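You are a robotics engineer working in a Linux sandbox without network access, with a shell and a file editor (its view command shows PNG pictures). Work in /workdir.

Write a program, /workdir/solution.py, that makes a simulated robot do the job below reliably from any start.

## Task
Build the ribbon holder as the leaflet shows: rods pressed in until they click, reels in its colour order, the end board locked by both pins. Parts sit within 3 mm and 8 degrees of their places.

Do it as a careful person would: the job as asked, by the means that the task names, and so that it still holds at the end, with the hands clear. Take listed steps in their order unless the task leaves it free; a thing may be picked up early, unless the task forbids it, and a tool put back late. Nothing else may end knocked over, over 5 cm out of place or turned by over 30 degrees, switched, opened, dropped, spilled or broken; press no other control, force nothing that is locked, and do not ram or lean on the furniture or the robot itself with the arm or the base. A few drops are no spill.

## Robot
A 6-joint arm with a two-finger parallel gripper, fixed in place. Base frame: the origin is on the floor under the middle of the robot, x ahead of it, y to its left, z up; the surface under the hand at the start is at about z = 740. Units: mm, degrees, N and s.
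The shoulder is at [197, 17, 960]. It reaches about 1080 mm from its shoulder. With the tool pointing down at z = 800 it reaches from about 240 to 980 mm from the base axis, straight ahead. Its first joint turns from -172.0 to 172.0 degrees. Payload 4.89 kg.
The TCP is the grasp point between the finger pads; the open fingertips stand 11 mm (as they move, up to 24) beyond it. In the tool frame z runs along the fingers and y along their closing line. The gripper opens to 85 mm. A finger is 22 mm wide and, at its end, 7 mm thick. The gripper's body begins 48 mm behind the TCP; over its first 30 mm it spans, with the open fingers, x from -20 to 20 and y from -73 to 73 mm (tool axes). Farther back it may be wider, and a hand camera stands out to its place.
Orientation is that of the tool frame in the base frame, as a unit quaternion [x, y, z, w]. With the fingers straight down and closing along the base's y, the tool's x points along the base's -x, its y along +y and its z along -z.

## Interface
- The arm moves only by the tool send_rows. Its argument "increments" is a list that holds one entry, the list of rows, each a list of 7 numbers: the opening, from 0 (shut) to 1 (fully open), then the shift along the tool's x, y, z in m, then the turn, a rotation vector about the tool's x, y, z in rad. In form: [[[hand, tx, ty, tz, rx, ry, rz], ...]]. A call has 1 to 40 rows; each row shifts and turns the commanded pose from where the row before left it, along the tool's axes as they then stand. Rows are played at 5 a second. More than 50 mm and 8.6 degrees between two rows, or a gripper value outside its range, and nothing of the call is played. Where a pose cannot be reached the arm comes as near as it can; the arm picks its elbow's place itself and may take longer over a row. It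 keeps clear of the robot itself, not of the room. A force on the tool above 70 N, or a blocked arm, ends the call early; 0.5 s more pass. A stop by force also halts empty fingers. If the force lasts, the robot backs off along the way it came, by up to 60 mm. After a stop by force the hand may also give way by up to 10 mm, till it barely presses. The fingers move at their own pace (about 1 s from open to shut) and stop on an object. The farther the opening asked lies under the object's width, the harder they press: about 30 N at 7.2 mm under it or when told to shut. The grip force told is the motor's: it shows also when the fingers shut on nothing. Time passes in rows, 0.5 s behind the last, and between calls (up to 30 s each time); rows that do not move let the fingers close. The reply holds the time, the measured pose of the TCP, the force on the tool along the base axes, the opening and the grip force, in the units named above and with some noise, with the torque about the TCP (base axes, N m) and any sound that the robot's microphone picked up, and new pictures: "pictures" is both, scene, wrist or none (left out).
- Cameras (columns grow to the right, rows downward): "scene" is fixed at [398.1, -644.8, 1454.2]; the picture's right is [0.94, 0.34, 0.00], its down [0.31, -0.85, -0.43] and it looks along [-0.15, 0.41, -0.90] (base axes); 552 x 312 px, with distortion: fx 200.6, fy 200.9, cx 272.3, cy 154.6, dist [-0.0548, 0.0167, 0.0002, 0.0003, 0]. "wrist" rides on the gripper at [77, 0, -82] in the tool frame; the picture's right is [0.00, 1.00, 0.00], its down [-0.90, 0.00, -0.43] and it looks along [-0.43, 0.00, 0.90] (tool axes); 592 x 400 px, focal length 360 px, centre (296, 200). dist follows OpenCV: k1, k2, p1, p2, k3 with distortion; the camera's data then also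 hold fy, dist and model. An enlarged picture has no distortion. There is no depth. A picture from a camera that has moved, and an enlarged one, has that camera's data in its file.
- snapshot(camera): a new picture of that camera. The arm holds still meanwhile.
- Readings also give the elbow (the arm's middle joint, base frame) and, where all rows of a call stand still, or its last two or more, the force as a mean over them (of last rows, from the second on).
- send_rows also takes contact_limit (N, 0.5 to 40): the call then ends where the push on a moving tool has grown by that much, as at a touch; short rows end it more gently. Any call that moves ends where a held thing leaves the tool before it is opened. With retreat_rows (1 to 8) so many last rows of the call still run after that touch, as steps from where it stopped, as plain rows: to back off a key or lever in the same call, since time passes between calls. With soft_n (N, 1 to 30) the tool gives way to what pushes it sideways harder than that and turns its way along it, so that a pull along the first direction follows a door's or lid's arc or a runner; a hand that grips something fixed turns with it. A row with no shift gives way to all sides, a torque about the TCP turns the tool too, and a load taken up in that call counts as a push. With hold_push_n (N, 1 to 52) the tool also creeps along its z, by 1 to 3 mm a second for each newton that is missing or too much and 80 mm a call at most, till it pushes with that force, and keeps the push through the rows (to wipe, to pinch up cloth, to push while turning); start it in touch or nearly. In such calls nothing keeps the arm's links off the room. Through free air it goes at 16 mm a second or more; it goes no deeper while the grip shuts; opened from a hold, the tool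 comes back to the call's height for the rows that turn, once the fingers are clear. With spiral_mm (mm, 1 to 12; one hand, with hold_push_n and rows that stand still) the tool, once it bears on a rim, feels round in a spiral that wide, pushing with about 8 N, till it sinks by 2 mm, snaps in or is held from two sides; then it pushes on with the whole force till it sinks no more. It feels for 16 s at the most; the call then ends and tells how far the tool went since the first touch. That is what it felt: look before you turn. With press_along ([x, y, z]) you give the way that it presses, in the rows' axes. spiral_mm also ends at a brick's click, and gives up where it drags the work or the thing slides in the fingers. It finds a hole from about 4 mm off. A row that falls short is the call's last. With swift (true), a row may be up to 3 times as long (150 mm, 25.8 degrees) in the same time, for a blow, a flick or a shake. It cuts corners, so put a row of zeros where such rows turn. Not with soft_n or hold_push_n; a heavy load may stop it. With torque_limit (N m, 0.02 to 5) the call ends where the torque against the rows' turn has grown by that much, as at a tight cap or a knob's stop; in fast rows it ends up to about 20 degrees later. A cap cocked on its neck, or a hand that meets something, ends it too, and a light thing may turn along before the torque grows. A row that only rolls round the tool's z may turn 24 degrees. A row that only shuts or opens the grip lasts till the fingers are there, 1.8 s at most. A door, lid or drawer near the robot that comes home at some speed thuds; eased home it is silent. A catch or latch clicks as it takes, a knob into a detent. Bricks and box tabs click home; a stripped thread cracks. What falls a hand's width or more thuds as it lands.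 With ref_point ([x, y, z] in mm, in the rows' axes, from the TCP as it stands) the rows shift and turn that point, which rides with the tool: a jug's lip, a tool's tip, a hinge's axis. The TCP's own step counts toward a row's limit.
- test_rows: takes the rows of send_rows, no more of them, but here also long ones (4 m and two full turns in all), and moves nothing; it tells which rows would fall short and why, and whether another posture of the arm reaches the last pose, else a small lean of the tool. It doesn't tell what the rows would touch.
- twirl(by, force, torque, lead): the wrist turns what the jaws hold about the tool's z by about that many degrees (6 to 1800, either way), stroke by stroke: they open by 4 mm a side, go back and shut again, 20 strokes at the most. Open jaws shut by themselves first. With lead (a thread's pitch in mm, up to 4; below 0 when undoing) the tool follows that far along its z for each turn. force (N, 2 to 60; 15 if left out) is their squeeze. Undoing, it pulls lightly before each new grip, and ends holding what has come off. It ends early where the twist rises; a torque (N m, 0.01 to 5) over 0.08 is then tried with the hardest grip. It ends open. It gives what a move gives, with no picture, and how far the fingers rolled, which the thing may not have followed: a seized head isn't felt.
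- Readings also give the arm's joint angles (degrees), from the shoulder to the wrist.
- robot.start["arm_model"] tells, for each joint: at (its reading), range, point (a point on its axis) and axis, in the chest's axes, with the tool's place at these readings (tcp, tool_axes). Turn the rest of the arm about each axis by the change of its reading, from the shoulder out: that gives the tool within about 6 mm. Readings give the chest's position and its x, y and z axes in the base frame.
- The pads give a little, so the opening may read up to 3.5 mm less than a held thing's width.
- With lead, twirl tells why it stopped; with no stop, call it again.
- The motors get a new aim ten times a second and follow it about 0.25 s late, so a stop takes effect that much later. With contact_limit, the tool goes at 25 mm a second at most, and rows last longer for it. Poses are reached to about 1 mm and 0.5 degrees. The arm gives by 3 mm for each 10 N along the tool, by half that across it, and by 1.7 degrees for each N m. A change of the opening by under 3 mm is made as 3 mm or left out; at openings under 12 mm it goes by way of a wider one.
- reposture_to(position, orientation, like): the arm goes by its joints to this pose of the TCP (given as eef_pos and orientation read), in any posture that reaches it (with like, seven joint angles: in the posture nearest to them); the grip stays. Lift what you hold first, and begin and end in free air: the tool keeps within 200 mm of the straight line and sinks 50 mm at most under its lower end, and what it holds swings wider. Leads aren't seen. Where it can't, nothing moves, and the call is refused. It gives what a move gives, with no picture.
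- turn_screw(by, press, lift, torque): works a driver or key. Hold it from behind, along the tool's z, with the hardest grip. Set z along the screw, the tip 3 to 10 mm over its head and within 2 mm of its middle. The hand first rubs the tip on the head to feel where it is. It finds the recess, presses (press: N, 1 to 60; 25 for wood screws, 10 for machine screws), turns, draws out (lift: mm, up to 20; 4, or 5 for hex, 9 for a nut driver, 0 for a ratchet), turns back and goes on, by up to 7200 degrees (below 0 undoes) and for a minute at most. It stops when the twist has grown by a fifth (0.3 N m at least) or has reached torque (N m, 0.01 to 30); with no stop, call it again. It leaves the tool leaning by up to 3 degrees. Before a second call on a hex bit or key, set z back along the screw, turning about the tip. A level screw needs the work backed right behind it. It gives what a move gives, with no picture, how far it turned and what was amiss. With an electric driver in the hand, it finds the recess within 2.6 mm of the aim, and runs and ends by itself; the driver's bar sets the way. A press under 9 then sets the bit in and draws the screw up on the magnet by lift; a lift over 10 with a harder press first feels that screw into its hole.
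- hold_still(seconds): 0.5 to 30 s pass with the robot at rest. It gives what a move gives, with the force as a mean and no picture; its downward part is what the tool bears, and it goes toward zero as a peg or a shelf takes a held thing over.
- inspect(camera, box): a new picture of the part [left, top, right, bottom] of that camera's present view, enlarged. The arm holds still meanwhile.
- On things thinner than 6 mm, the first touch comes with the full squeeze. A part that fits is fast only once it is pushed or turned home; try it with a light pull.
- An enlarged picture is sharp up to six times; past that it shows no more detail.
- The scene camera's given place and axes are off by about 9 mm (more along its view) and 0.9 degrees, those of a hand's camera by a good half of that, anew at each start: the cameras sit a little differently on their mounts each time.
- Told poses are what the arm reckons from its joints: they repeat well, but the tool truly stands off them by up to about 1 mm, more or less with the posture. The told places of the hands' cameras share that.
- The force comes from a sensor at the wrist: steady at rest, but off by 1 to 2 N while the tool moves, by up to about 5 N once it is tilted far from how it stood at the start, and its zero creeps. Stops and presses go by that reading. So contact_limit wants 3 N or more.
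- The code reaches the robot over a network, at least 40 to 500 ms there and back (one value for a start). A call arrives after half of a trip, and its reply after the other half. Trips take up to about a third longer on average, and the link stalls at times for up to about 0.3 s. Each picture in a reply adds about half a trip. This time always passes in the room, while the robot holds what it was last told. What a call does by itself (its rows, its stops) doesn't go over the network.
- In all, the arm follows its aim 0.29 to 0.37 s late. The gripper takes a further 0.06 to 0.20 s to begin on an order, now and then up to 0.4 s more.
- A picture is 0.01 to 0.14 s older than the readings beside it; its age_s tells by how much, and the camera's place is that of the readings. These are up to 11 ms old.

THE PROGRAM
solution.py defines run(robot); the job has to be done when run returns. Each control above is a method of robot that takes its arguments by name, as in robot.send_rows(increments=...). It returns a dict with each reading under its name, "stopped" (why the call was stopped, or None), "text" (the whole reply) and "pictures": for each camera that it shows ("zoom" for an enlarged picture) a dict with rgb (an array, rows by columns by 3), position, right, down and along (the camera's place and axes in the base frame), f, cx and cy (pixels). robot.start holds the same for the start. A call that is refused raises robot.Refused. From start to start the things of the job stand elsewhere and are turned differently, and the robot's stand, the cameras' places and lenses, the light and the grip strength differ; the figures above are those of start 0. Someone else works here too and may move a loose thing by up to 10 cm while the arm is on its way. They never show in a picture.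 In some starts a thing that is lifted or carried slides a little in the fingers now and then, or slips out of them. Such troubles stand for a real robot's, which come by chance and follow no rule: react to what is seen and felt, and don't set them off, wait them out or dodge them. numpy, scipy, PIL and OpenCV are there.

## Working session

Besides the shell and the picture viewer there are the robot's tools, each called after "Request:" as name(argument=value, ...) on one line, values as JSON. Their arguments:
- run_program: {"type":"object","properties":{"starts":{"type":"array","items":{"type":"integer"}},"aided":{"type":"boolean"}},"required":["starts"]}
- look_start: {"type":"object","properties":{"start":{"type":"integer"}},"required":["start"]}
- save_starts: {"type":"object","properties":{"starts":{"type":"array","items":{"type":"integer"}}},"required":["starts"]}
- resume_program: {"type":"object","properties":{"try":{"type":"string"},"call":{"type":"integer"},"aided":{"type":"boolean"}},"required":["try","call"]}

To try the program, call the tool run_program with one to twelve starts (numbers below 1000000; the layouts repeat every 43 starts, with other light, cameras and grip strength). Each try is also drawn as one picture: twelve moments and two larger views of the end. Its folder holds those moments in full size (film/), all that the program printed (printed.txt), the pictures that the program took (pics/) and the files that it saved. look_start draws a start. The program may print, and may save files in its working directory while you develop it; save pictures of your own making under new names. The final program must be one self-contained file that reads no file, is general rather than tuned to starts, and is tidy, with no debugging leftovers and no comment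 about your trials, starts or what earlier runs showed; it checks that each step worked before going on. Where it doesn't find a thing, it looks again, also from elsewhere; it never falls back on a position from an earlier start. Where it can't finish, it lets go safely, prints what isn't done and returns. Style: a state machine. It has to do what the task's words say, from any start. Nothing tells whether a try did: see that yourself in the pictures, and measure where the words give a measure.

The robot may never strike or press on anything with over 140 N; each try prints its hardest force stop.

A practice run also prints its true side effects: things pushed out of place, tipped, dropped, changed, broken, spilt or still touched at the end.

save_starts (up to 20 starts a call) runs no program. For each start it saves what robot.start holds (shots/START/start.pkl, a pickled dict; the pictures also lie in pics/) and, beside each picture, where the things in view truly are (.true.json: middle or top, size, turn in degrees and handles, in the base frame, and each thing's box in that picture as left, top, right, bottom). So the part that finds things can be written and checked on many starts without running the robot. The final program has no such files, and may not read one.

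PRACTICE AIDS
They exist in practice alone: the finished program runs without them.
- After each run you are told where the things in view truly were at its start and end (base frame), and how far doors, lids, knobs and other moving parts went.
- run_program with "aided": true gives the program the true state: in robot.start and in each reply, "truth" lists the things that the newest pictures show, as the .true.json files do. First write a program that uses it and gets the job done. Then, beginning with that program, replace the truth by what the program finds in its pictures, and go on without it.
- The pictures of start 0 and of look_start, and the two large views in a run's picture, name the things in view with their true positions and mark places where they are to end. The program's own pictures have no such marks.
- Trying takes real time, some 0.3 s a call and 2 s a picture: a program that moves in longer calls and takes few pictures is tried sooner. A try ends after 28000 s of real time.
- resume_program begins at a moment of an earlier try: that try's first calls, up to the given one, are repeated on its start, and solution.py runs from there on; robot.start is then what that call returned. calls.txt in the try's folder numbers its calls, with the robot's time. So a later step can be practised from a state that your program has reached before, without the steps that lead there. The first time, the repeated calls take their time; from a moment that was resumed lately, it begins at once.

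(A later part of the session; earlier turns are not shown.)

```bash
cd /workdir && cat src/c_arm.py src/d_sight.py
```

```text
# ---------------------------------------------------------------- the arm

class Kinematics:
    """Tells from the arm's model whether, and with which joint angles, a pose is reached."""

    JOINTS = [0, 1, 3, 4, 5, 6]
    SPARE = np.array([[4, 4, 14, 6, 8, 4], [4, 4, 5, 6, 8, 4]])

    def __init__(self, start):
        model = start["arm_model"]
        chest = Pose(start["chest position"], np.array(start["chest axes"], float).T)
        self.at = np.array(model["at"], float)[self.JOINTS]
        self.points = chest.at(np.array(model["point"], float)[self.JOINTS])
        self.axes = unit(np.array(model["axis"], float)[self.JOINTS] @ chest.R.T)
        self.tool = chest * Pose(model["tcp"], np.array(model["tool_axes"], float).T)
        low, high = np.array(model["range"], float)[self.JOINTS].T
        self.low, self.high = low + self.SPARE[0], high - self.SPARE[1]
        self.centre = self.points[0] * (1, 1, 0)

    def forward(self, angles):
        R, p, points, axes = np.eye(3), np.zeros(3), [], []
        for point, axis, step in zip(self.points, self.axes, turn(self.axes * np.radians(angles - self.at)[:, None])):
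            points.append(R @ point + p)
            axes.append(R @ axis)
            R, p = R @ step, p + R @ (point - step @ point)
        return Pose(p, R) * self.tool, np.array(points), np.array(axes)

    def solve(self, goal):
        """Joint angles for a tool pose, in the arm's usual posture, or None where it is out of reach."""
        swing = wrap(heading(goal.p - self.centre) - heading(self.tool.p - self.centre))
        roll = heading(goal.R[:, 1]) - heading(self.tool.R[:, 1])
        angles = self.at + (swing, 0, 0, 0, 0, swing - roll)
        for _ in range(20):
            pose, points, axes = self.forward(angles)
            error = np.r_[goal.p - pose.p, 300 * rotvec_of(goal.R @ pose.R.T)]
            if np.linalg.norm(error) < 1.0:
                angles[[0, 5]] = wrap(angles[[0, 5]])
                return angles if np.all((angles >= self.low) & (angles <= self.high)) else None
            J = np.c_[np.cross(axes, pose.p - points), 300 * axes].T
            step = np.degrees(np.linalg.solve(J.T @ J + 25 * np.eye(6), J.T @ error))
            angles += step * min(1.0, 20.0 / np.abs(step).max())
        return None

    def links(self, angles):
        """Points along the middle of the forearm and the wrist."""
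        elbow, first, second, third = self.forward(angles)[1][2:]
        return np.r_[np.linspace(elbow, first, 8), np.linspace(first, second, 4), np.linspace(second, third, 3)]


class Bumped(Exception):
    """A move through free air ended early."""


class Slipped(Exception):
    """The held part has left the fingers."""


class Arm:
    """Turns poses into rows and keeps track of the commanded pose."""

    def __init__(self, robot):
        self.robot = robot
        self.kinematics = Kinematics(robot.start)
        self.read(robot.start)
        self.aim, self.agreed = self.pose, 1
        self.opening = min(self.width, FULL_OPENING)
        self.held_width = None

    def read(self, reply):
        self.reply = reply
        self.pose = Pose(reply["eef_pos"], Rotation.from_quat(reply["orientation"]).as_matrix())
        self.width = float(reply["gripper_width"])
        self.force = np.array(reply["ft_force"], float)
        self.stopped = reply.get("stopped")
        self.heard = " ".join(line for line in reply["text"].splitlines() if line.startswith("heard"))

    def steps(self, start, goal, pace):
        distance, angle = start.gap(goal)
        count = int(np.ceil(max(distance / pace, angle / 7.5, 1e-6)))
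        return [start.toward(goal, (k + 1) / count) for k in range(count)]

    def rows(self, poses):
        rows = [np.r_[self.opening / FULL_OPENING, here.local(there.p) / 1000, rotvec_of(here.R.T @ there.R)]
                for here, there in zip([self.aim] + poses, poses)]
        return [np.round(rows, 7).tolist()]

    def allows(self, poses):
        """Asks the robot whether it can follow the poses without meeting itself."""
        poses = [pose for before, pose in zip([None] + poses, poses) if pose is not before]
        poses = [poses[k] for k in np.unique(np.linspace(len(poses) - 1, 0, 40).round().astype(int))]
        try:
            return not self.robot.test_rows(increments=self.rows(poses)).get("would fall short")
        except self.robot.Refused:
            return False

    def play(self, poses, rest=0, pictures="none", **options):
        """Sends one row for each pose. Returns False where the robot stopped early."""
        poses = list(poses) + [poses[-1]] * rest
        for first in range(0, len(poses), 40):
            batch, last = poses[first:first + 40], first + 40 >= len(poses)
            self.read(self.robot.send_rows(increments=self.rows(batch), pictures=pictures if last else "none", **options))
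            short = self.stopped or "out of reach" in self.reply["text"]
            self.aim, self.agreed = (self.pose, 1) if short else (batch[-1], self.agreed)
            if self.held_width is not None and self.width < self.held_width - 5.5:
                self.held_width = None
                raise Slipped()
            if short:
                return False
        return True

    def glide(self, poses, rest=0, pictures="none"):
        """Goes through free air."""
        if not self.play(poses, rest, pictures):
            raise Bumped()
        self.agreed += 1
        distance, angle = self.aim.gap(self.pose)
        self.aim = self.aim.toward(self.pose, 1.0 if distance > 3 or angle > 2 else max(1.0 / self.agreed, 0.2))

    def move(self, *waypoints, pace=20.0, rest=0, pictures="none"):
        """Goes through free air along straight lines, pausing at the corners."""
        poses, here = [], self.aim
        for goal in waypoints:
            poses += [here] * (2 if poses else 0) + self.steps(here, goal, pace)
            here = goal
        self.glide(poses, rest, pictures)

    def trim(self, goal):
        """Goes to goal and makes up for what the arm then stands off it."""
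        self.move(goal, rest=1)
        for _ in range(2):
            distance, angle = self.pose.gap(goal)
            if distance > 0.4 or angle > 0.35:
                self.aim, self.agreed = self.pose, 1
                self.move(goal, rest=1)

    def swing(self, start, goal, pace):
        """Poses from start to goal that pass round the base and turn the hand the way its joint allows."""
        centre = self.kinematics.centre
        a, b = start.p - centre, goal.p - centre
        sweep = wrap(heading(b) - heading(a))
        yaw = wrap(heading(goal.R[:, 1]) - heading(start.R[:, 1]))
        first, last = self.kinematics.solve(start), self.kinematics.solve(goal)
        if first is not None and last is not None:
            allowed = (last[0] - first[0]) - (last[5] - first[5])
            yaw = allowed + wrap(yaw - allowed)
        level = Pose(goal.p, rot_z(-yaw) @ goal.R)
        distance, tilt = start.gap(level)
        round_base = np.hypot(*(a + b)[:2]) / 2 < 380 and abs(sweep) > 30
        if round_base:
            distance += np.radians(abs(sweep)) * np.hypot(*b[:2]) / 2
        count = int(np.ceil(max(distance / pace, np.hypot(tilt, yaw) / 7.5, 1e-6)))
        poses = []
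        for share in np.arange(1, count + 1) / count:
            pose = start.toward(level, share)
            if round_base:
                pose.p = centre + rot_z(sweep * share) @ (a + share * (rot_z(-sweep) @ b - a))
            poses.append(Pose(pose.p, rot_z(yaw * share) @ pose.R))
        return poses

    def feel(self, goal, limit, pace=5.0, pictures="none", **options):
        """Goes slowly straight to goal. Returns False where it met something first."""
        start = self.aim
        if self.play(self.steps(start, goal, pace), 1, pictures, contact_limit=limit, **options):
            return True
        if "on the row's line" in (self.stopped or ""):
            way = goal.p - start.p
            self.aim = start.toward(goal, (self.pose.p - start.p) @ way / max(way @ way, 1e-6))
        return False

    def grip(self, opening, pictures="none"):
        self.opening, self.held_width = float(np.clip(opening, 0, FULL_OPENING)), None
        self.play([self.aim], 1, pictures)


# ---------------------------------------------------------------- pictures

class Lens:
    """What is learnt about the hand camera: how it really sits, and its colour cast."""

    def __init__(self):
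        self.mount = Pose()
        self.balance = np.ones(3, np.float32)


class Shot:
    """One picture of the hand camera."""

    def __init__(self, picture, tool, opening, lens):
        self.lens, self.tool, self.opening = lens, tool, opening
        U, _, V = np.linalg.svd(np.array([picture[name] for name in ("right", "down", "along")], float).T)
        self.told = Pose(tool.at(CAMERA.p), U @ V)
        self.f, self.centre = picture["f"], np.array([picture["cx"], picture["cy"]]) - 0.5
        self.rgb = cv2.GaussianBlur(np.asarray(picture["rgb"], np.float32), (0, 0), 0.8)
        self.size = np.array(self.rgb.shape[1::-1])
        self.colours = {}
        self.open_view = np.ones(self.rgb.shape[:2], np.uint8)
        for piece in finger_pieces(opening):
            hull = cv2.convexHull(np.clip(self.project(tool.at(loft(piece, (2, 2, 2)))), -5000, 5000).astype(np.int32))
            cv2.fillConvexPoly(self.open_view, hull, 0)
        self.open_view = cv2.erode(self.open_view, np.ones((5, 5), np.uint8))

    @property
    def camera(self):
        return self.told * self.lens.mount

    def project(self, points):
        q = self.camera.local(points)
        return self.f * q[..., :2] / np.maximum(q[..., 2:], 1.0) + self.centre

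    def rays(self, pixels):
        flat = (np.asarray(pixels, float) - self.centre) / self.f
        return np.concatenate([flat, np.ones_like(flat[..., :1])], -1) @ self.camera.R.T

    def on_level(self, pixels, z):
        rays, eye = self.rays(pixels), self.camera.p
        return eye + rays * (z - eye[2]) / np.minimum(rays[..., 2:], -1e-3)

    def scale(self, point):
        """Pixels to a millimetre at that point."""
        return self.f / max(self.camera.local(point)[2], 1.0)

    def sample(self, image, pixels):
        pixels = np.asarray(pixels, np.float32)
        flat = pixels.reshape(len(pixels), -1, 2)
        values = cv2.remap(image, flat[..., 0], flat[..., 1], cv2.INTER_LINEAR, borderMode=cv2.BORDER_REPLICATE)
        return values.reshape(pixels.shape[:-1] + image.shape[2:])

    def shows(self, pixels, border=3):
        inside = np.all((pixels > border) & (pixels < self.size - 1 - border), -1)
        column, row = np.clip(np.round(pixels), 0, self.size - 1).astype(int).T
        return inside & (self.open_view[row, column] > 0)

    def colour(self, name):
        """How much each pixel is of that colour, from 0 to 1."""
        if name not in self.colours:
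            hue, saturation, value = cv2.split(cv2.cvtColor(self.rgb * self.lens.balance, cv2.COLOR_RGB2HSV))
            self.colours[name] = likeness(name, hue, saturation, value).astype(np.float32)
        return self.colours[name]


def ramp(values, low, high):
    return np.clip((values - low) / (high - low), 0, 1)


# colour: middle hue, half range of the hue, least saturation
HUES = {"purple": (270, 22, 0.32), "orange": (18, 6.5, 0.66), "pink": (335, 13, 0.32), "red": (358, 10, 0.52),
        "yellow": (43, 7, 0.7), "green": (135, 35, 0.28), "blue": (224, 20, 0.35), "wood": (32, 12, 0.2),
        "glossy red": (0, 17, 0.22)}


def likeness(name, hue, saturation, value):
    if name == "white":
        return ramp(saturation, 0.34, 0.22) * ramp(value, 50, 90)
    if name == "bright white":
        return ramp(saturation, 0.17, 0.1) * ramp(value, 80, 110)
    if name == "pale wood":
        return 2.5 * np.log(value + 10) + 3 * likeness("wood", hue, saturation, value)
    middle, half, least = HUES[name]
    return (ramp(np.abs(wrap(hue - middle)), half + 3, half - 3) * ramp(saturation, least - 0.08, least + 0.08)
            * ramp(value, 14, 30))


# ---------------------------------------------------------------- fitting a shape to pictures

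class Matches:
    """Points of a shape (in its own frame) and the picture lines that they should lie on."""

    def __init__(self, shot, points, normals, targets, weights):
        self.shot, self.points, self.normals, self.targets, self.weights = shot, points, normals, targets, weights


def visible_edges(shot, shape, pose, others=(), count=180):
    """Evenly spread points of the edges that the shot shows: points, pixels, outward normals, is outline."""
    eye = pose.local(shot.camera.p)
    sight = unit(eye - shape.start)
    left, right = (shape.left * sight).sum(1), (shape.right * sight).sum(1)
    facing = np.minimum(left, right)
    outline = ((left * right <= 0) & (left != right)) | ((shape.style == RIM) & (facing > 0.25))
    chosen = np.flatnonzero(outline | ((shape.style == CREASE) & (facing > 0.15)))
    along = shot.project(pose.at(shape.end[chosen])) - shot.project(pose.at(shape.start[chosen]))
    lengths = np.minimum(np.linalg.norm(along, axis=1), 600) * np.where(shape.style[chosen] == RIM, 2.5, 1) + 1e-6
    ends = np.cumsum(lengths)
    marks = (np.arange(count) + 0.5) / count * ends[-1]
    k = np.searchsorted(ends, marks)
    edge, share = chosen[k], 1 - (ends[k] - marks) / lengths[k]
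    points = shape.start[edge] + share[:, None] * (shape.end[edge] - shape.start[edge])
    world = pose.at(points)
    pixels, normals = shot.project(world), unit(along[k][:, ::-1] * (1, -1))
    outward = shot.project(pose.at(points + 0.2 * unit(shape.outward[edge]))) - pixels
    normals *= np.where((outward * normals).sum(1) < 0, -1, 1)[:, None]
    depths = np.r_[1.5, 3, 5, np.arange(8, 110, 5.0)]
    to_eye = unit(shot.camera.p - world)[:, None] * depths[:, None]
    clear = distance_to([shape.at(pose), *others], world[:, None] + to_eye, 1.0).min(1) > -0.25
    backed = (shape.style[edge] == SMOOTH) & (shape.at(pose).distance(world[:, None] - to_eye[:, :8]).min(1) < -0.6)
    keep = clear & ~backed & shot.shows(pixels)
    return points[keep], pixels[keep], normals[keep], outline[edge][keep]


def find_edges(shot, colour, pixels, normals, outline, reach):
    """Offsets along the normals to the likeliest edges, and how plain each is (0 to 1)."""
    offsets = np.arange(-reach - 2.5, reach + 2.51, 0.5)
    lines = pixels[:, None] + normals[:, None] * offsets[:, None]
    rgb, member = shot.sample(shot.rgb, lines), shot.sample(shot.colour(colour), lines)
    slope = np.linalg.norm(rgb[:, 2:] - rgb[:, :-2], axis=2)[:, 3:-3] / np.sqrt(rgb[:, 4:-4].mean(2) / 128 + 0.1)
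    drop = np.clip(member[:, :-8] - member[:, 8:], -0.2, 1)
    fitting = np.where(outline[:, None], 0.25 + 0.75 * drop, 0.6)
    peak = (slope[:, 1:-1] >= slope[:, :-2]) & (slope[:, 1:-1] > slope[:, 2:])
    offsets = offsets[5:-5]
    score = np.minimum(slope, 40 + slope / 5)[:, 1:-1] * fitting[:, 1:-1] * np.exp(-0.5 * (offsets / reach) ** 2) * peak
    rows, k = np.arange(len(pixels)), score.argmax(1)
    a, b, c = slope[rows, k], slope[rows, k + 1], slope[rows, k + 2]
    found = offsets[k] + 0.25 * np.clip((a - c) / np.minimum(a - 2 * b + c, -1e-6), -1, 1)
    return found, ramp(b, 3, 9) * (score[rows, k] > 0) * np.clip(2 * fitting[rows, k + 1], 0.1, 1)


def match_edges(shot, shape, pose, others, reach):
    points, pixels, normals, outline = visible_edges(shot, shape, pose, others)
    if not len(points):
        return Matches(shot, points, normals, pixels, np.zeros(0))
    offsets, plain = find_edges(shot, shape.edge_colour, pixels, normals, outline, reach)
    return Matches(shot, points, normals, pixels + normals * offsets[:, None], plain * np.where(outline, 1, 0.5))


class Guess:
    """A pose with how far it may be off: shifts (mm) along and turns (degrees) about the axes of basis."""

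    def __init__(self, pose, shifts, turns, basis=np.eye(3)):
        self.pose, self.basis = pose, basis
        self.spread = np.r_[shifts, np.radians(turns)]


MOUNT_SPREAD = np.r_[7, 7, 7, np.radians([0.8, 0.8, 0.8])]


def improve(pose, guess, matches, slack, lens=None):
    """One robust least squares step on the pose and, with lens, on the camera's mount."""
    size = 6 if lens is None else 12
    off = np.r_[(pose.p - guess.pose.p) @ guess.basis, rotvec_of(pose.R @ guess.pose.R.T) @ guess.basis]
    spread = guess.spread
    if lens is not None:
        off, spread = np.r_[off, lens.mount.p, rotvec_of(lens.mount.R)], np.r_[spread, MOUNT_SPREAD]
    H, g = np.diag(1 / spread ** 2), off / spread ** 2
    for m in matches:
        camera, world = m.shot.camera, pose.at(m.points)
        q = camera.local(world)
        miss = ((m.shot.project(world) - m.targets) * m.normals).sum(1)
        pull = m.shot.f / q[:, 2:] * np.c_[m.normals, -(m.normals * q[:, :2]).sum(1) / q[:, 2]]
        in_room = pull @ camera.R.T
        J = np.c_[in_room @ guess.basis, np.cross(world - pose.p, in_room) @ guess.basis, -pull, np.cross(pull, q)][:, :size]
        weights = m.weights / (1 + (miss / slack) ** 2) / slack ** 2 * min(1.0, 60.0 / max(len(miss), 1))
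        H, g = H + (J.T * weights) @ J, g + (J.T * weights) @ miss
    step = -np.linalg.solve(H, g)
    if lens is not None:
        lens.mount = lens.mount * Pose(step[6:9], turn(step[9:]))
    return Pose(pose.p + guess.basis @ step[:3], turn(guess.basis @ step[3:6]) @ pose.R)


def fit_edges(shots, shape, guess, reaches, others=(), start=None, lens=None):
    """Draws the shape's edges on to those in the shots, searching less far each round."""
    pose = guess.pose if start is None else start
    for reach in reaches:
        matches = [match_edges(shot, shape, pose, others, reach) for shot in shots]
        for slack in (reach / 2, reach / 4, reach / 5):
            pose = improve(pose, guess, matches, max(slack, 0.4), lens)
    return pose


def support(shot, shape, pose, others=(), within=1.3):
    """The share of the shape's visible outline that the shot bears out, and the share that is in view."""
    _, pixels, normals, outline = visible_edges(shot, shape, pose, others)
    if outline.sum() < 8:
        return 0.0, 0.0
    offsets, plain = find_edges(shot, shape.edge_colour, pixels[outline], normals[outline], outline[outline], 2.5)
    return float(np.mean(plain * (np.abs(offsets) < within))), len(pixels) / 180.0


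# ---------------------------------------------------------------- finding the holder

def dark_spots(shot, level):
    """Places on a level where the picture shows a dark spot of a pin hole's size on white."""
    grey = shot.rgb.mean(2)
    width = int(18 * shot.f / (shot.camera.p[2] - level)) | 1
    around = cv2.morphologyEx(grey, cv2.MORPH_CLOSE, cv2.getStructuringElement(cv2.MORPH_ELLIPSE, (width, width)))
    _, _, stats, middles = cv2.connectedComponentsWithStats(((grey < 0.55 * around) & (around > 80)).astype(np.uint8))
    ring = 11 * np.c_[np.cos(np.arange(12) * np.pi / 6), np.sin(np.arange(12) * np.pi / 6), np.zeros(12)]
    spots = []
    for (_, _, w, h, area), middle in zip(stats[1:], middles[1:]):
        spot = shot.on_level(middle, level)
        across = 12 * shot.scale(spot)
        if 0.5 * across < max(w, h) < 1.5 * across and area > 0.45 * w * h:
            if shot.sample(shot.colour("white"), shot.project(spot + ring)).mean() > 0.7:
                spots.append(spot)
    return spots


def find_holder(shot):
    """The holder's pose from its two pin holes and its white plate, or None."""
    spots = dark_spots(shot, TABLE_Z + PLATE_TOP)
    inside = grid(np.arange(70, 150, 10), np.arange(-48, 49, 12), [PLATE_TOP])
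    outside = np.r_[grid(np.arange(90, 150, 10), (-96, 96), [0]), grid([170], np.arange(-60, 61, 15), [0])]
    best, best_support = None, 0.55
    for a in spots:
        for b in spots:
            if abs(np.linalg.norm(a - b) - 2 * PIN_Y) > 9:
                continue
            R = rot_z(heading(a - b) - 90)
            pose = Pose((a + b) / 2 - R @ (PIN_X, 0, PLATE_TOP), R)
            white = [shot.sample(shot.colour("white"), shot.project(pose.at(points))).mean() for points in (inside, outside)]
            if white[0] > 0.75 and white[1] < 0.5:
                pose = fit_edges([shot], HOLDER, Guess(pose, (8, 8, 8), (0.5, 0.5, 4)), (6, 4, 3, 2))
                share, _ = support(shot, HOLDER, pose)
                if share > best_support:
                    best, best_support = pose, share
    return best


def reel_bearing(picture, centre):
    """The heading, from the arm's base, at which the room camera sees most purple and pink, or None."""
    rgb = cv2.GaussianBlur(np.asarray(picture["rgb"], np.float32), (0, 0), 0.8)
    hue, saturation, value = cv2.split(cv2.cvtColor(rgb, cv2.COLOR_RGB2HSV))
    rows, columns = np.nonzero((hue > 250) & (hue < 340) & (saturation > 0.3) & (value > 50))
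    rays = (np.outer((columns - picture["cx"]) / picture["f"], picture["right"])
            + np.outer((rows - picture["cy"]) / picture["f"], picture["down"]) + picture["along"])
    rays = rays[rays[:, 2] < -0.1]
    points = picture["position"] + rays * (TABLE_Z + 40 - picture["position"][2]) / rays[:, 2:] - centre
    points = points[np.hypot(points[:, 0], points[:, 1]) < 1100]
    return float(np.median(heading(points.T))) if len(points) > 5 else None


def white_balance(shots, holder):
    """Gains that make the holder's plate grey."""
    plate = holder.at(grid(np.arange(40, 150, 10), np.arange(-48, 49, 12), [PLATE_TOP]))
    seen = np.concatenate([shot.sample(shot.rgb, shot.project(plate))[shot.shows(shot.project(plate))] for shot in shots])
    seen = seen[np.argsort(seen.max(1))[:len(seen) // 2]]
    return np.median(seen.mean(1, keepdims=True) / seen, axis=0).astype(np.float32)
```

```bash
cd /workdir && cat src/e_find.py
```

```text
# ---------------------------------------------------------------- finding loose parts

COMPASS = np.c_[np.cos(np.arange(24) * np.pi / 12), np.sin(np.arange(24) * np.pi / 12)]
STANDING = rot_y(-90)


def patches(shot, colour, gap, least, hidden):
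    """Outlines of the patches of a colour, with gaps closed; gap and least are in pixels."""
    mask = ((shot.colour(colour) > 0.5) & (shot.open_view > 0) & ~hidden).astype(np.uint8)
    mask = cv2.medianBlur(mask, 3)
    mask = cv2.morphologyEx(mask, cv2.MORPH_CLOSE, cv2.getStructuringElement(cv2.MORPH_ELLIPSE, (int(gap) | 1,) * 2))
    outlines, _ = cv2.findContours(mask, cv2.RETR_EXTERNAL, cv2.CHAIN_APPROX_NONE)
    outlines = [outline for outline in outlines if cv2.contourArea(outline) > least]
    return [outline[:, 0].astype(float) for outline in sorted(outlines, key=cv2.contourArea, reverse=True)]


def match_surface(shot, shape, pose, maps, span):
    """Slides a round part over the picture, by up to span, to where its colours fit. Returns the score and the shift."""
    points, normals, areas, woven = shape.skin
    weights = areas * np.maximum((normals * unit(pose.local(shot.camera.p) - points)).sum(1) - 0.1, 0)
    points, woven, weights = points[weights > 0], woven[weights > 0], weights[weights > 0]
    scale = shot.scale(pose.p)
    outline = shot.project(pose.at(shape.corners))
    hull = outline[(outline @ COMPASS.T).argmax(0)] + 0.12 * shape.radius * scale * COMPASS
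    ring = np.r_[hull, (hull + np.roll(hull, 1, 0)) / 2]
    shifts = grid(*[np.linspace(-span, span, 17)] * 2)[:, None] * scale
    inside = shot.sample(maps, shot.project(pose.at(points)) + shifts)[:, np.arange(len(points)), woven]
    scores = inside @ weights / weights.sum() - 1.5 * shot.sample(maps, ring + shifts)[..., 2].mean(1)
    return scores.max(), shifts[scores.argmax(), 0]


def surface_maps(shot, colour, scale):
    """For each pixel: how well it does for a plain face, for ribbon, and how badly for the part's surroundings."""
    plain = shot.colour(colour)
    saturation = 1 - shot.rgb.min(2) / (shot.rgb.max(2) + 8)
    kernel = np.ones((int(8 * scale) | 1,) * 2, np.uint8)
    checks = ramp(cv2.morphologyEx(saturation, cv2.MORPH_CLOSE, kernel) - cv2.morphologyEx(saturation, cv2.MORPH_OPEN, kernel),
                  0.1, 0.22)
    maps = np.dstack([plain, np.maximum(checks, 0.4 * plain), plain]).astype(np.float32)
    unseen = shot.open_view == 0
    unseen[[0, -1]] = unseen[:, [0, -1]] = True
    maps[unseen] = (0.5, 0.5, 0)
    return maps


def borne_out(shot, shape, pose, others):
    """How well the shot bears the pose out (0 to 1), and how much that counts (0 where it is out of view)."""
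    share, in_view = support(shot, shape, pose, others)
    return share, float(ramp(in_view, 0.15, 0.5))


def settle(shots, shape, pose, others, reaches=(6, 4, 3, 2)):
    """Fits a part that rests on something to the shots."""
    height = 6.0 if len(shots) > 1 or shape.kind in ("reel", "board") else 0.5
    if shape.kind == "rod":
        return fit_edges(shots, shape, Guess(pose, (0.5, 6, height), (0.1, 0.3, 4), pose.R), reaches, others)
    return fit_edges(shots, shape, Guess(pose, (6, 6, height), (1.0, 1.0, 12)), reaches, others)


def sighting(shot, shape, pose, others, reaches=(6, 4, 3, 2)):
    pose = settle([shot], shape, pose, others, reaches)
    return np.prod(borne_out(shot, shape, pose, others)), pose


def find_round(shot, shape, others, hidden):
    """Reels or pins of the shape's colour, on end or on their side, as (support, pose)."""
    half, radius = shape.corners[:, 0].max(), shape.radius
    scale = shot.f / (shot.camera.p[2] - TABLE_Z - radius)
    sweep, most = (180, 12) if shape.kind == "reel" else (360, 22)
    outlines = [outline for outline in patches(shot, shape.colour, 1, 0.3 * (radius * scale) ** 2, hidden)
                if cv2.contourArea(outline.astype(np.float32)) < most * (radius * scale) ** 2]
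    maps = surface_maps(shot, shape.colour, scale) if outlines else None
    sightings = []
    for outline in outlines[:3]:
        middle = outline.mean(0)
        for level, attitudes in ((half + 2, [STANDING]), (radius + 5, [rot_z(yaw) for yaw in range(0, sweep, 12)])):
            place = shot.on_level(middle, TABLE_Z + level)
            (score, shift), R = max(((match_surface(shot, shape, Pose(place, R), maps, 0.9 * radius), R) for R in attitudes),
                                    key=lambda fit: fit[0][0])
            if score > 0.55:
                share, pose = sighting(shot, shape, Pose(shot.on_level(middle + shift, TABLE_Z + level), R), others)
                sightings.append((share * min(1.0, score / 0.75), pose))
    return sightings


def silhouettes(shot, placed, margin):
    """The pixels that the placed shapes cover."""
    mask = np.zeros(shot.rgb.shape[:2], np.uint8)
    for shape, pose in placed:
        for solid in shape.solids:
            points = pose.at(solid.corners())
            if shot.camera.local(points)[:, 2].min() > 5:
                cv2.fillConvexPoly(mask, cv2.convexHull(np.clip(shot.project(points), -4000, 4000).astype(np.int32)), 1)
    return cv2.dilate(mask, np.ones((2 * margin + 1,) * 2, np.uint8)) > 0


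def find_board(shot, others, hidden):
    """The end board, from the white of whichever side is up, as (support, pose)."""
    scale = shot.f / (shot.camera.p[2] - TABLE_Z)
    sightings = []
    for outline in patches(shot, "bright white", 3, 500 * scale ** 2, hidden)[:5]:
        for R, half, levels in ((np.eye(3), 36, (0, 15)), (STANDING, 6, (0,)), (rot_z(180) @ STANDING, 6, (0,))):
            for level in levels:
                points = shot.on_level(outline, TABLE_Z + level + 2 * half)[:, :2].astype(np.float32)
                middle, sides, angle = cv2.minAreaRect(points)
                if 95 < max(sides) < 180 and (min(sides) < 40 if half == 36 else 55 < min(sides) < 90):
                    yaw = angle if sides[0] < sides[1] else angle + 90
                    pose = Pose((*middle, TABLE_Z + level + half), rot_z(yaw) @ R)
                    sightings.append(sighting(shot, BOARD, pose, others, (12, 8, 5, 3, 2)))
    return sightings


def bar_sides(picture, valid):
    """For each pixel of a plan view (1 mm a pixel): how much it darkens 5 mm to both sides, across the rows."""
    slope = cv2.Sobel(picture, cv2.CV_32F, 0, 1) / 8 * valid
    rising, falling = (cv2.dilate(sign * slope, np.ones((3, 1), np.uint8)) for sign in (1, -1))
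    return np.clip(np.minimum(np.roll(rising, 5, 0), np.roll(falling, -5, 0)) / 0.045, 0, 1)


def rod_candidates(shot, level, hidden):
    middle = shot.on_level(shot.centre - (0, 40), level)
    half = int(np.clip(0.9 * np.linalg.norm(shot.camera.p - middle), 150, 330))
    plan = grid(np.arange(-half, half), np.arange(-half, half), [0])[:, [1, 0, 2]]
    pixels = shot.project(middle + plan)
    usable = (shot.colour("wood") > 0.3) & ~hidden
    valid = shot.shows(pixels) & (shot.sample(usable.astype(np.float32), pixels.reshape(2 * half, -1, 2)).ravel() > 0.5)
    picture = shot.sample(np.log(shot.rgb.mean(2) + 10), pixels.reshape(2 * half, -1, 2))
    valid = valid.reshape(picture.shape).astype(np.float32)
    found = []
    for yaw in range(0, 180, 3):
        M = cv2.getRotationMatrix2D((half, half), yaw, 1.0)
        sides = bar_sides(*(cv2.warpAffine(image, M, picture.shape) for image in (picture, valid)))
        beyond = cv2.blur(sides, (25, 1))
        scores = cv2.blur(sides, (125, 1)) - 0.4 * np.maximum(np.roll(beyond, 88, 1), np.roll(beyond, -88, 1))
        for _ in range(3):
            _, score, _, (x, y) = cv2.minMaxLoc(scores)
            scores[max(y - 10, 0):y + 11, max(x - 100, 0):x + 101] = 0
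            found.append((score, Pose(middle + rot_z(yaw) @ (x - half, y - half, 0), rot_z(yaw))))
    chosen = []
    for score, pose in sorted(found, key=lambda item: -item[0]):
        if score > 0.55 and all(ROD.at(other).distance(pose.p) > 10 for _, other in chosen):
            chosen.append((score, pose))
    return chosen[:4]


def centre_rod(shot, pose):
    """Shifts a rod along itself to where the shot shows its sides."""
    strip = pose.at(grid(np.arange(-14, 15), np.arange(-120, 121), [0])[:, [1, 0, 2]])
    picture = shot.sample(np.log(shot.rgb.mean(2) + 10), shot.project(strip).reshape(29, -1, 2))
    sides = (bar_sides(picture, 1.0)[13:16].max(0) - 0.5) * shot.shows(shot.project(strip)).reshape(29, -1)[14]
    pattern = np.r_[-np.ones(12), np.zeros(6), np.ones(125), np.zeros(6), -np.ones(12)]
    scores = np.correlate(sides, pattern, "valid")
    return pose * Pose((np.flatnonzero(scores > scores.max() - 0.7).mean() - len(scores) // 2, 0, 0))


def end_contrast(shot, pose, shifts):
    """For each shift of a rod along itself: how plainly the shot shows the outlines of both its ends."""
    points, _, normals, _ = visible_edges(shot, ROD, pose, count=500)
    ends = (points[:, 0] < -55) | (points[:, 0] > 62)
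    if not ends.any():
        return np.zeros(len(shifts))
    pixels = shot.project(pose.at(points[ends] + shifts[:, None, None] * (1, 0, 0)))
    shade = np.log(shot.rgb.mean(2) + 10)
    inner, outer = (shot.sample(shade, pixels + side * 1.5 * normals[ends]) for side in (-1, 1))
    seen = shot.shows(pixels.reshape(-1, 2)).reshape(inner.shape)
    weights = np.where(np.abs(points[ends, 0]) > 65, 2.0, 1.0) * np.where(np.abs(points[ends, 0] + 55.5) < 0.1, 3.0, 1.0)
    return ((ramp(np.abs(inner - outer), 0.01, 0.12) - 0.4) * seen) @ weights * shot.scale(pose.p) / 100


def align_rod(shots, pose, trust=0.0):
    """Slides a rod along itself, either way round, to where the shots show its ends; trust favours the given way."""
    shifts = np.arange(-16, 16.1, 0.5)
    ways = [pose, pose * Pose(R=rot_z(180))]
    scores = np.array([sum(end_contrast(shot, way, shifts) for shot in shots) for way in ways]) + [[trust], [0]]
    way, shift = np.unravel_index(scores.argmax(), scores.shape)
    return ways[way] * Pose((shifts[shift], 0, 0))


def find_rods(shot, hidden):
    """Rods, each as if on its rest and as if on the table, as (score, pose)."""
    sightings = []
    for score, pose in rod_candidates(shot, TABLE_Z + 26, hidden):
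        pixels = shot.project(pose.at([(-60, 0, 0), (60, 0, 0)]))
        for height in (31, 6):
            a, b = shot.on_level(pixels, TABLE_Z + height)
            sightings.append((score, centre_rod(shot, Pose((a + b) / 2, rot_z(heading(b - a))))))
    return sightings


def find_leaflet(shots, holder):
    """The leaflet's pose from the white of its printed side against the table, or None."""
    def on_face(xs, heights):
        x, z = grid(xs, heights).T
        return np.c_[x, -96 + z * (RIDGE[0] + 96) / RIDGE[1], z]

    along = np.linspace(-200, 200, 11)
    inside = np.r_[on_face(along, [5]), on_face((-203, 203), (20, 50, 80, 120))]
    outside = np.r_[grid(along, [-104], [0]), on_face((-219, 219), (5, 20, 50, 80))]
    points, signs = np.r_[inside, outside], np.r_[np.ones(len(inside)), -np.ones(len(outside))]
    maps = [(shot.colour("white") - 0.5) * ~silhouettes(shot, [(HOLDER, holder)], 4) * shot.open_view for shot in shots]
    maps = [cv2.copyMakeBorder(image[1:-1, 1:-1].astype(np.float32), 1, 1, 1, 1, cv2.BORDER_CONSTANT) for image in maps]
    places, best, best_score = grid(np.arange(-180, 330, 12), np.arange(160, 420, 8), [0]), None, 8.0
    for yaw in np.arange(-24, 25, 3):
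        room = holder.at(places[:, None] + points @ rot_z(yaw).T)
        scores = sum(shot.sample(image, shot.project(room)) for shot, image in zip(shots, maps)) @ signs
        if scores.max() > best_score:
            best, best_score = holder * Pose(places[scores.argmax()], rot_z(yaw)), scores.max()
    if best is None:
        return None
    return fit_edges(shots, LEAFLET, Guess(best, (12, 12, 0.5), (0.1, 0.1, 4)), (10, 6, 4), [HOLDER.at(holder)])


# ---------------------------------------------------------------- finding a part in the fingers

def edge_contrast(shot, shape, pose, shifts, others=()):
    """For each shift of the shape: how much the picture changes across its edges, from 0 to 1."""
    points, _, normals, outline = visible_edges(shot, shape, pose, others, 120)
    if len(points) < 8:
        return np.zeros(len(shifts))
    pixels = shot.project(pose.at(points) + shifts[:, None])
    sides = pixels - 2 * normals, pixels + 2 * normals
    inner, outer = (shot.sample(shot.rgb, side) for side in sides)
    contrast = ramp(np.linalg.norm(inner - outer, axis=2) / np.sqrt((inner + outer).mean(2) / 256 + 0.1), 4, 30)
    drop = np.subtract(*(shot.sample(shot.colour(shape.edge_colour), side) for side in sides))
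    contrast *= np.where(outline, 0.4 + 0.6 * np.clip(drop, 0, 1), 0.7)
    return np.where(shot.shows(pixels.reshape(-1, 2)).reshape(contrast.shape), contrast, 0.3).mean(1)


def agreement(shot, shape, pose):
    """How closely the shape's edges lie on those of the picture, from 0 to 1."""
    _, pixels, normals, outline = visible_edges(shot, shape, pose)
    if len(pixels) < 12:
        return 0.0
    offsets, plain = find_edges(shot, shape.edge_colour, pixels, normals, outline, 2.5)
    if shape.skin is not None:
        plain -= outline * shot.sample(shot.colour(shape.edge_colour), pixels + 4 * normals)
    return float(np.average(plain * np.exp(-0.5 * (offsets / 0.8) ** 2), weights=np.where(outline, 1, 0.5)))


def search_in_hand(shot, shape, expected, along, deep, pitch):
    """The best fit of a part in the fingers, as (agreement, pose), given how far it may lie off the expected pose."""
    axes = shot.tool.R
    shifts = grid(np.arange(-3, 3.01, 0.8 / along) * along, (-0.6, 0.6), np.arange(-int(3 * deep), int(3 * deep) + 1))
    peaks = []
    for angle in 2.0 * np.arange(-int(1.5 * pitch), int(1.5 * pitch) + 1):
        pose = Pose(expected.p, turn(axes[:, 1] * np.radians(angle)) @ expected.R)
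        unlikely = (shifts[:, 0] / along) ** 2 + (shifts[:, 2] / deep) ** 2 + (angle / pitch) ** 2
        scores = edge_contrast(shot, shape, pose, shifts @ axes.T) - 0.005 * unlikely
        peaks.append((scores.max(), pose.shifted(axes @ shifts[scores.argmax()])))
    guess = Guess(expected, (along, 1.5, deep), (0.7, pitch, 0.7), axes)
    fits = [fit_edges([shot], shape, guess, (4, 3, 2), start=pose) for _, pose in sorted(peaks, key=lambda peak: -peak[0])[:4]]
    return max(((agreement(shot, shape, pose), pose) for pose in fits), key=lambda fit: fit[0])


def find_in_hand(shot, shape, expected):
    """How a part lies in the fingers, as (agreement, pose): much as it was taken, unless it has plainly slid."""
    taken = search_in_hand(shot, shape, expected, 4 if shape is ROD else 2, 0.7, 0.6)
    others = [search_in_hand(shot, shape, expected, 5, 4, 8)]
    if shape is ROD:
        others.append(search_in_hand(shot, shape, expected * Pose(R=rot_z(180)), 5, 1, 2))
    other = max(others, key=lambda fit: fit[0])
    return other if other[0] > taken[0] + 0.04 else taken
```

```bash
cd /workdir && cat src/f_room.py src/g_holds.py
```

```text
# ---------------------------------------------------------------- what is where

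REST_SOLIDS = [Box((-100, -88, 0), (100, 88, 15)), Box((0, -70, 0), (13, 16, 31)), Box((-69, -70, 0), (-56, 16, 31)),
               Box((56, -68, 0), (88, -42, 28)), Box((56, 42, 0), (88, 68, 28))]


class Thing:
    """A part that has been seen, with the shots that show it where it now is."""

    def __init__(self, shape, pose, shots=()):
        self.shape, self.pose, self.shots = shape, pose, list(shots)

    @property
    def body(self):
        return self.shape.at(self.pose)


class Room:
    """The holder, the leaflet, the rest and the parts, as last seen."""

    def __init__(self, holder):
        self.holder, self.leaflet, self.rest = holder, None, None
        self.loose, self.mounted = [], []

    def bodies(self, without=None):
        bodies = [HOLDER.at(self.holder)] + [thing.body for thing in self.loose + self.mounted if thing is not without]
        bodies += [LEAFLET.at(self.leaflet)] if self.leaflet else []
        return bodies + ([Body(REST_SOLIDS, self.rest)] if self.rest else [])

    def note_rest(self, board):
        """The rest is known from the board that stands in its slot."""
        if board.R[2, 2] > 0.95 and BOARD.bottom(board) > TABLE_Z + 8:
            R = rot_z(heading(board.R[:, 0]) + (0 if board.R[:, 0] @ self.holder.R[:, 0] > 0 else 180))
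            self.rest = Pose((*board.p[:2], TABLE_Z), R) * Pose((-72, 0, 0))

    def sightings(self, shot, shape):
        """Poses at which the shot may show a part of that shape that is not yet accounted for."""
        known = [(thing.shape, thing.pose) for thing in self.loose + self.mounted
                 if thing.shape.colour == shape.colour or shape.kind == "rod"]
        known += [(HOLDER, self.holder)] * (shape.kind == "board")
        hidden = silhouettes(shot, known, 3)
        printed = silhouettes(shot, [(LEAFLET, self.leaflet)] if self.leaflet else [], 2)
        if shape.kind == "rod":
            found = find_rods(shot, hidden | printed)
        elif shape.kind == "board":
            found = find_board(shot, self.bodies(), hidden | printed)
        else:
            found = find_round(shot, shape, self.bodies(), hidden | printed)
        return [pose for share, pose in sorted(found, key=lambda item: -item[0]) if share > 0.45]

    def discover(self, shape, shots):
        """Adds the part of that shape that the shots bear out best, if there is one, to the loose ones."""
        others, best, best_score = self.bodies(), None, 0.15
        candidates = [(shot, pose) for shot in shots for pose in self.sightings(shot, shape)]
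        tried = []
        for first, pose in sorted(candidates, key=lambda item: np.linalg.norm(item[0].camera.p - item[1].p)):
            if any(np.linalg.norm(pose.p - other.p) < 7 and abs(pose.R[:, 0] @ other.R[:, 0]) > 0.95 for other in tried):
                continue
            showing = [shot for shot in shots if borne_out(shot, shape, pose, others)[1] > 0]
            pose = settle(showing or [first], shape, pose, others, (8, 6, 4, 3, 2))
            tried.append(pose)
            verdicts = [borne_out(shot, shape, pose, others) for shot in showing]
            score = sum((share - 0.45) * weight for share, weight in verdicts)
            score -= 0.1 * len(verdicts) * (shape.kind == "pin" and pose.R[2, 0] < 0.7)
            if score > best_score and -5 < shape.bottom(pose) - TABLE_Z < 90:
                best_score = score
                best = Thing(shape, pose, [shot for shot, (share, _) in zip(showing, verdicts) if share > 0.5])
        if best is not None:
            self.loose.append(best)
        return best

    def confirm(self, thing, shot):
        """Refines a part's pose with a new shot. Returns False where the shot does not show it there."""
        others = self.bodies(thing)
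        near = sorted(thing.shots, key=lambda old: np.linalg.norm(old.camera.p - thing.pose.p))
        shots = near[:3] + [shot]
        pose = settle(shots, thing.shape, thing.pose, others, (10, 6, 4, 3, 2))
        if thing.shape.kind == "rod":
            pose = align_rod(shots, pose, 0.3 * (self.rest or self.holder).R[:, 0] @ pose.R[:, 0])
        if np.prod(borne_out(shot, thing.shape, pose, others)) < 0.5:
            return False
        thing.pose, thing.shots = pose, shots
        return True

    def stands_proud(self, step, shot):
        """How far the shot shows a part short of its place along its way in, or None where it is not on that way."""
        shape, others, out = step.shape, self.bodies(), -self.holder.R @ step.inward
        place = (self.holder * step.place).shifted(-1.0 * UP * (shape.kind == "reel"))
        length = ROD_END - step.place.p[0] + 8 if shape.kind == "reel" else 14
        shifts = np.arange(-3, length, 0.5)
        scores = edge_contrast(shot, shape, place, np.outer(shifts, out), others) - 0.001 * np.abs(shifts)
        guess = Guess(place.shifted(shifts[scores.argmax()] * out), 0.5 + 1.5 * np.abs(step.inward), (0.5, 0.5, 0.5), self.holder.R)
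        pose = fit_edges([shot], shape, guess, (4, 3, 2), others)
        return float((pose.p - place.p) @ out) if np.prod(borne_out(shot, shape, pose, others)) > 0.45 else None


def clearance(bodies, points):
    """The least distance from the points to the bodies and the table."""
    return min(distance_to(bodies, points).min(), points[..., 2].min() - TABLE_Z)


# ---------------------------------------------------------------- the steps and the ways to hold their parts

class Step:
    """One part of the leaflet, with its place in the holder's frame."""

    def __init__(self, name, shape, place):
        self.name, self.shape, self.place = name, shape, place
        self.inward = -UP if shape is PIN else np.array([-1.0, 0, 0])
        self.done = self.clicked = self.pressed = False
        self.tries = 0


def leaflet_steps():
    sides = ((1, "far"), (-1, "near"))
    pin_axes = np.array([[0, 0, 1], [0, -1, 0], [1, 0, 0]], float)
    return ([Step(name + " rod", ROD, Pose((ROD_END - 68.5, side * ROD_Y, ROD_Z))) for side, name in sides]
            + [Step(colour + " reel", reel_shape(colour, width), Pose((x, side * ROD_Y, ROD_Z)))
               for colour, width, side, x in REELS]
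            + [Step("end board", BOARD, Pose((BOARD_X, 0, PLATE_TOP + 36)))]
            + [Step(name + " pin", PIN, Pose((PIN_X, side * PIN_Y, PLATE_TOP + 10.5), pin_axes)) for side, name in sides])


# kind: the opening on the part, before taking it, and after letting it go
OPENINGS = {"rod": (12, 34, 24), "reel": (54, 70, 60), "board": (12, 30, 20), "pin": (17, 34, 25), "shut": (0, 0, 0)}


def hold(kind, R, point, depth, turned=False):
    """The tool's pose in the part's frame, with the fingertips that far past a point of the part."""
    return Pose(point + (depth - fingertip(OPENINGS[kind][0])) * R[:, 2], R @ rot_z(180 * turned))


def holds(kind):
    """The ways to hold a part, as (cost, tool pose in the part's frame)."""
    if kind == "rod":
        return [(abs(pitch) / 10 + 3 * turned + (depth < 8) + abs(x - 1) / 6, hold(kind, hand_down(180, pitch), (x, 0, 0), depth, turned))
                for pitch, depth, x, turned in grid((0, 12, -12, 25), (8.5, 4.5, 2.5), (1, -12, 15), (0, 1))]
    if kind == "reel":
        return [(abs(pitch - 22) / 8 + 3 * turned + (12 - depth) / 2 + x / 2, hold(kind, hand_down(180, pitch), (x, 0, 0), depth, turned))
                for pitch, depth, x, turned in grid((6, 14, 22, 30, 38, 46), (12, 7), (2, 4.5), (0, 1))]
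    if kind == "board":
        return [(abs(pitch) / 10 + abs(y) / 10 + (19 - depth) / 2, hold(kind, hand_down(90, pitch), (0, y, 36 - depth), 0))
                for pitch, depth, y in grid((0, 10, -10, 20, -20, 30, -30, 38, -38, 45, -45), (19, 15), (0, 8, -8))]
    return [(abs(lean - 18) / 6 + 3 * turned + z / 2 + (x + 2) / 3, hold(kind, hand_down(180, 90 - lean), (x, 0, z), 0, turned))
            for lean, x, z, turned in grid((12, 18, 24, 32, 45), (-2, 2, 6), (0, 1.5, 3, 4.5), (0, 1))]


def squared(axis, toward):
    """Axes with x along axis and z as near to toward as can be."""
    y = unit(np.cross(toward, axis))
    return np.c_[axis, y, np.cross(axis, y)]


def likenesses(thing, holder):
    """The poses that a part might as well be said to have, as (cost, pose)."""
    kind, pose = thing.shape.kind, thing.pose
    if kind == "board":
        return [(0.5 * (R[:, 0] @ holder.R[:, 0] > 0), Pose(pose.p, R)) for R in (pose.R, pose.R @ rot_z(180))]
    found = []
    for axis in (pose.R[:, 0], -pose.R[:, 0])[:1 + (kind == "reel")]:
        standing = abs(axis[2]) > 0.7
        R = squared(axis, holder.R[:, 0] if standing else UP)
        backward = 0 if standing else 1.5 * (1 - axis @ holder.R[:, 0])
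        rolls = np.arange(-165, 181, 15) if standing else np.arange(-20, 21, 10)
        found += [(backward + abs(roll) / (50 if standing else 6), Pose(pose.p, R @ rot_x(roll))) for roll in rolls]
    return found


def mountings(step):
    """The poses, in the holder's frame, in which a part may be put in its place, the best first."""
    kind, outward = step.shape.kind, -np.sign(step.place.p[1])
    if kind == "board":
        return [step.place * Pose(R=rot_z(flip)) for flip in (180, 0)]
    rolls = {"rod": (0, 12, -12), "reel": (10, 0, 20, -10), "pin": (0, 12, -12, 24, -24)}[kind]
    shortfalls = (0, 3, 7, 12) if kind == "reel" else (0,)
    return [step.place * Pose((short, 0, 0), rot_x(outward * roll)) for short in shortfalls for roll in rolls]


def way_in(shape, mounting):
    """Shifts from a part's place, in the holder's frame: where it is measured, and where it starts going in."""
    if shape is PIN:
        return np.array([12.0, 0, 22]), np.array([0.0, 0, 16])
    if shape is BOARD:
        return np.array([58.0, 0, 38]), np.array([26.0, 0, 7])
    ahead = 18.0 if shape is ROD else ROD_END + shape.corners[:, 0].max() + 4 - mounting.p[0]
    return np.array([ahead + 8, 0, 0]), np.array([ahead, 0, 0])


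def pusher(step):
    """The pose, in the holder's frame, in which the shut fingers touch a part that is in its place."""
    x, y, z = step.place.p
    reach = step.shape.corners[:, 0].max()
    if step.shape is PIN:
        tip = (x + 4, y, z + reach + 0.5)
    else:
        tip = (x + reach + 11, y, {"rod": z - 6, "reel": z + 11, "board": z - 4}[step.shape.kind])
    return hold("shut", hand_down(180, 8), np.array(tip), 0)


def viewpoint(target, distance, yaw, pitch):
    """The tool pose that has the target a little above the middle of the hand camera's picture."""
    R = hand_down(yaw, pitch)
    return Pose(target - R @ (distance * CAMERA.R @ unit((0, -0.1, 1)) + CAMERA.p), R)
```

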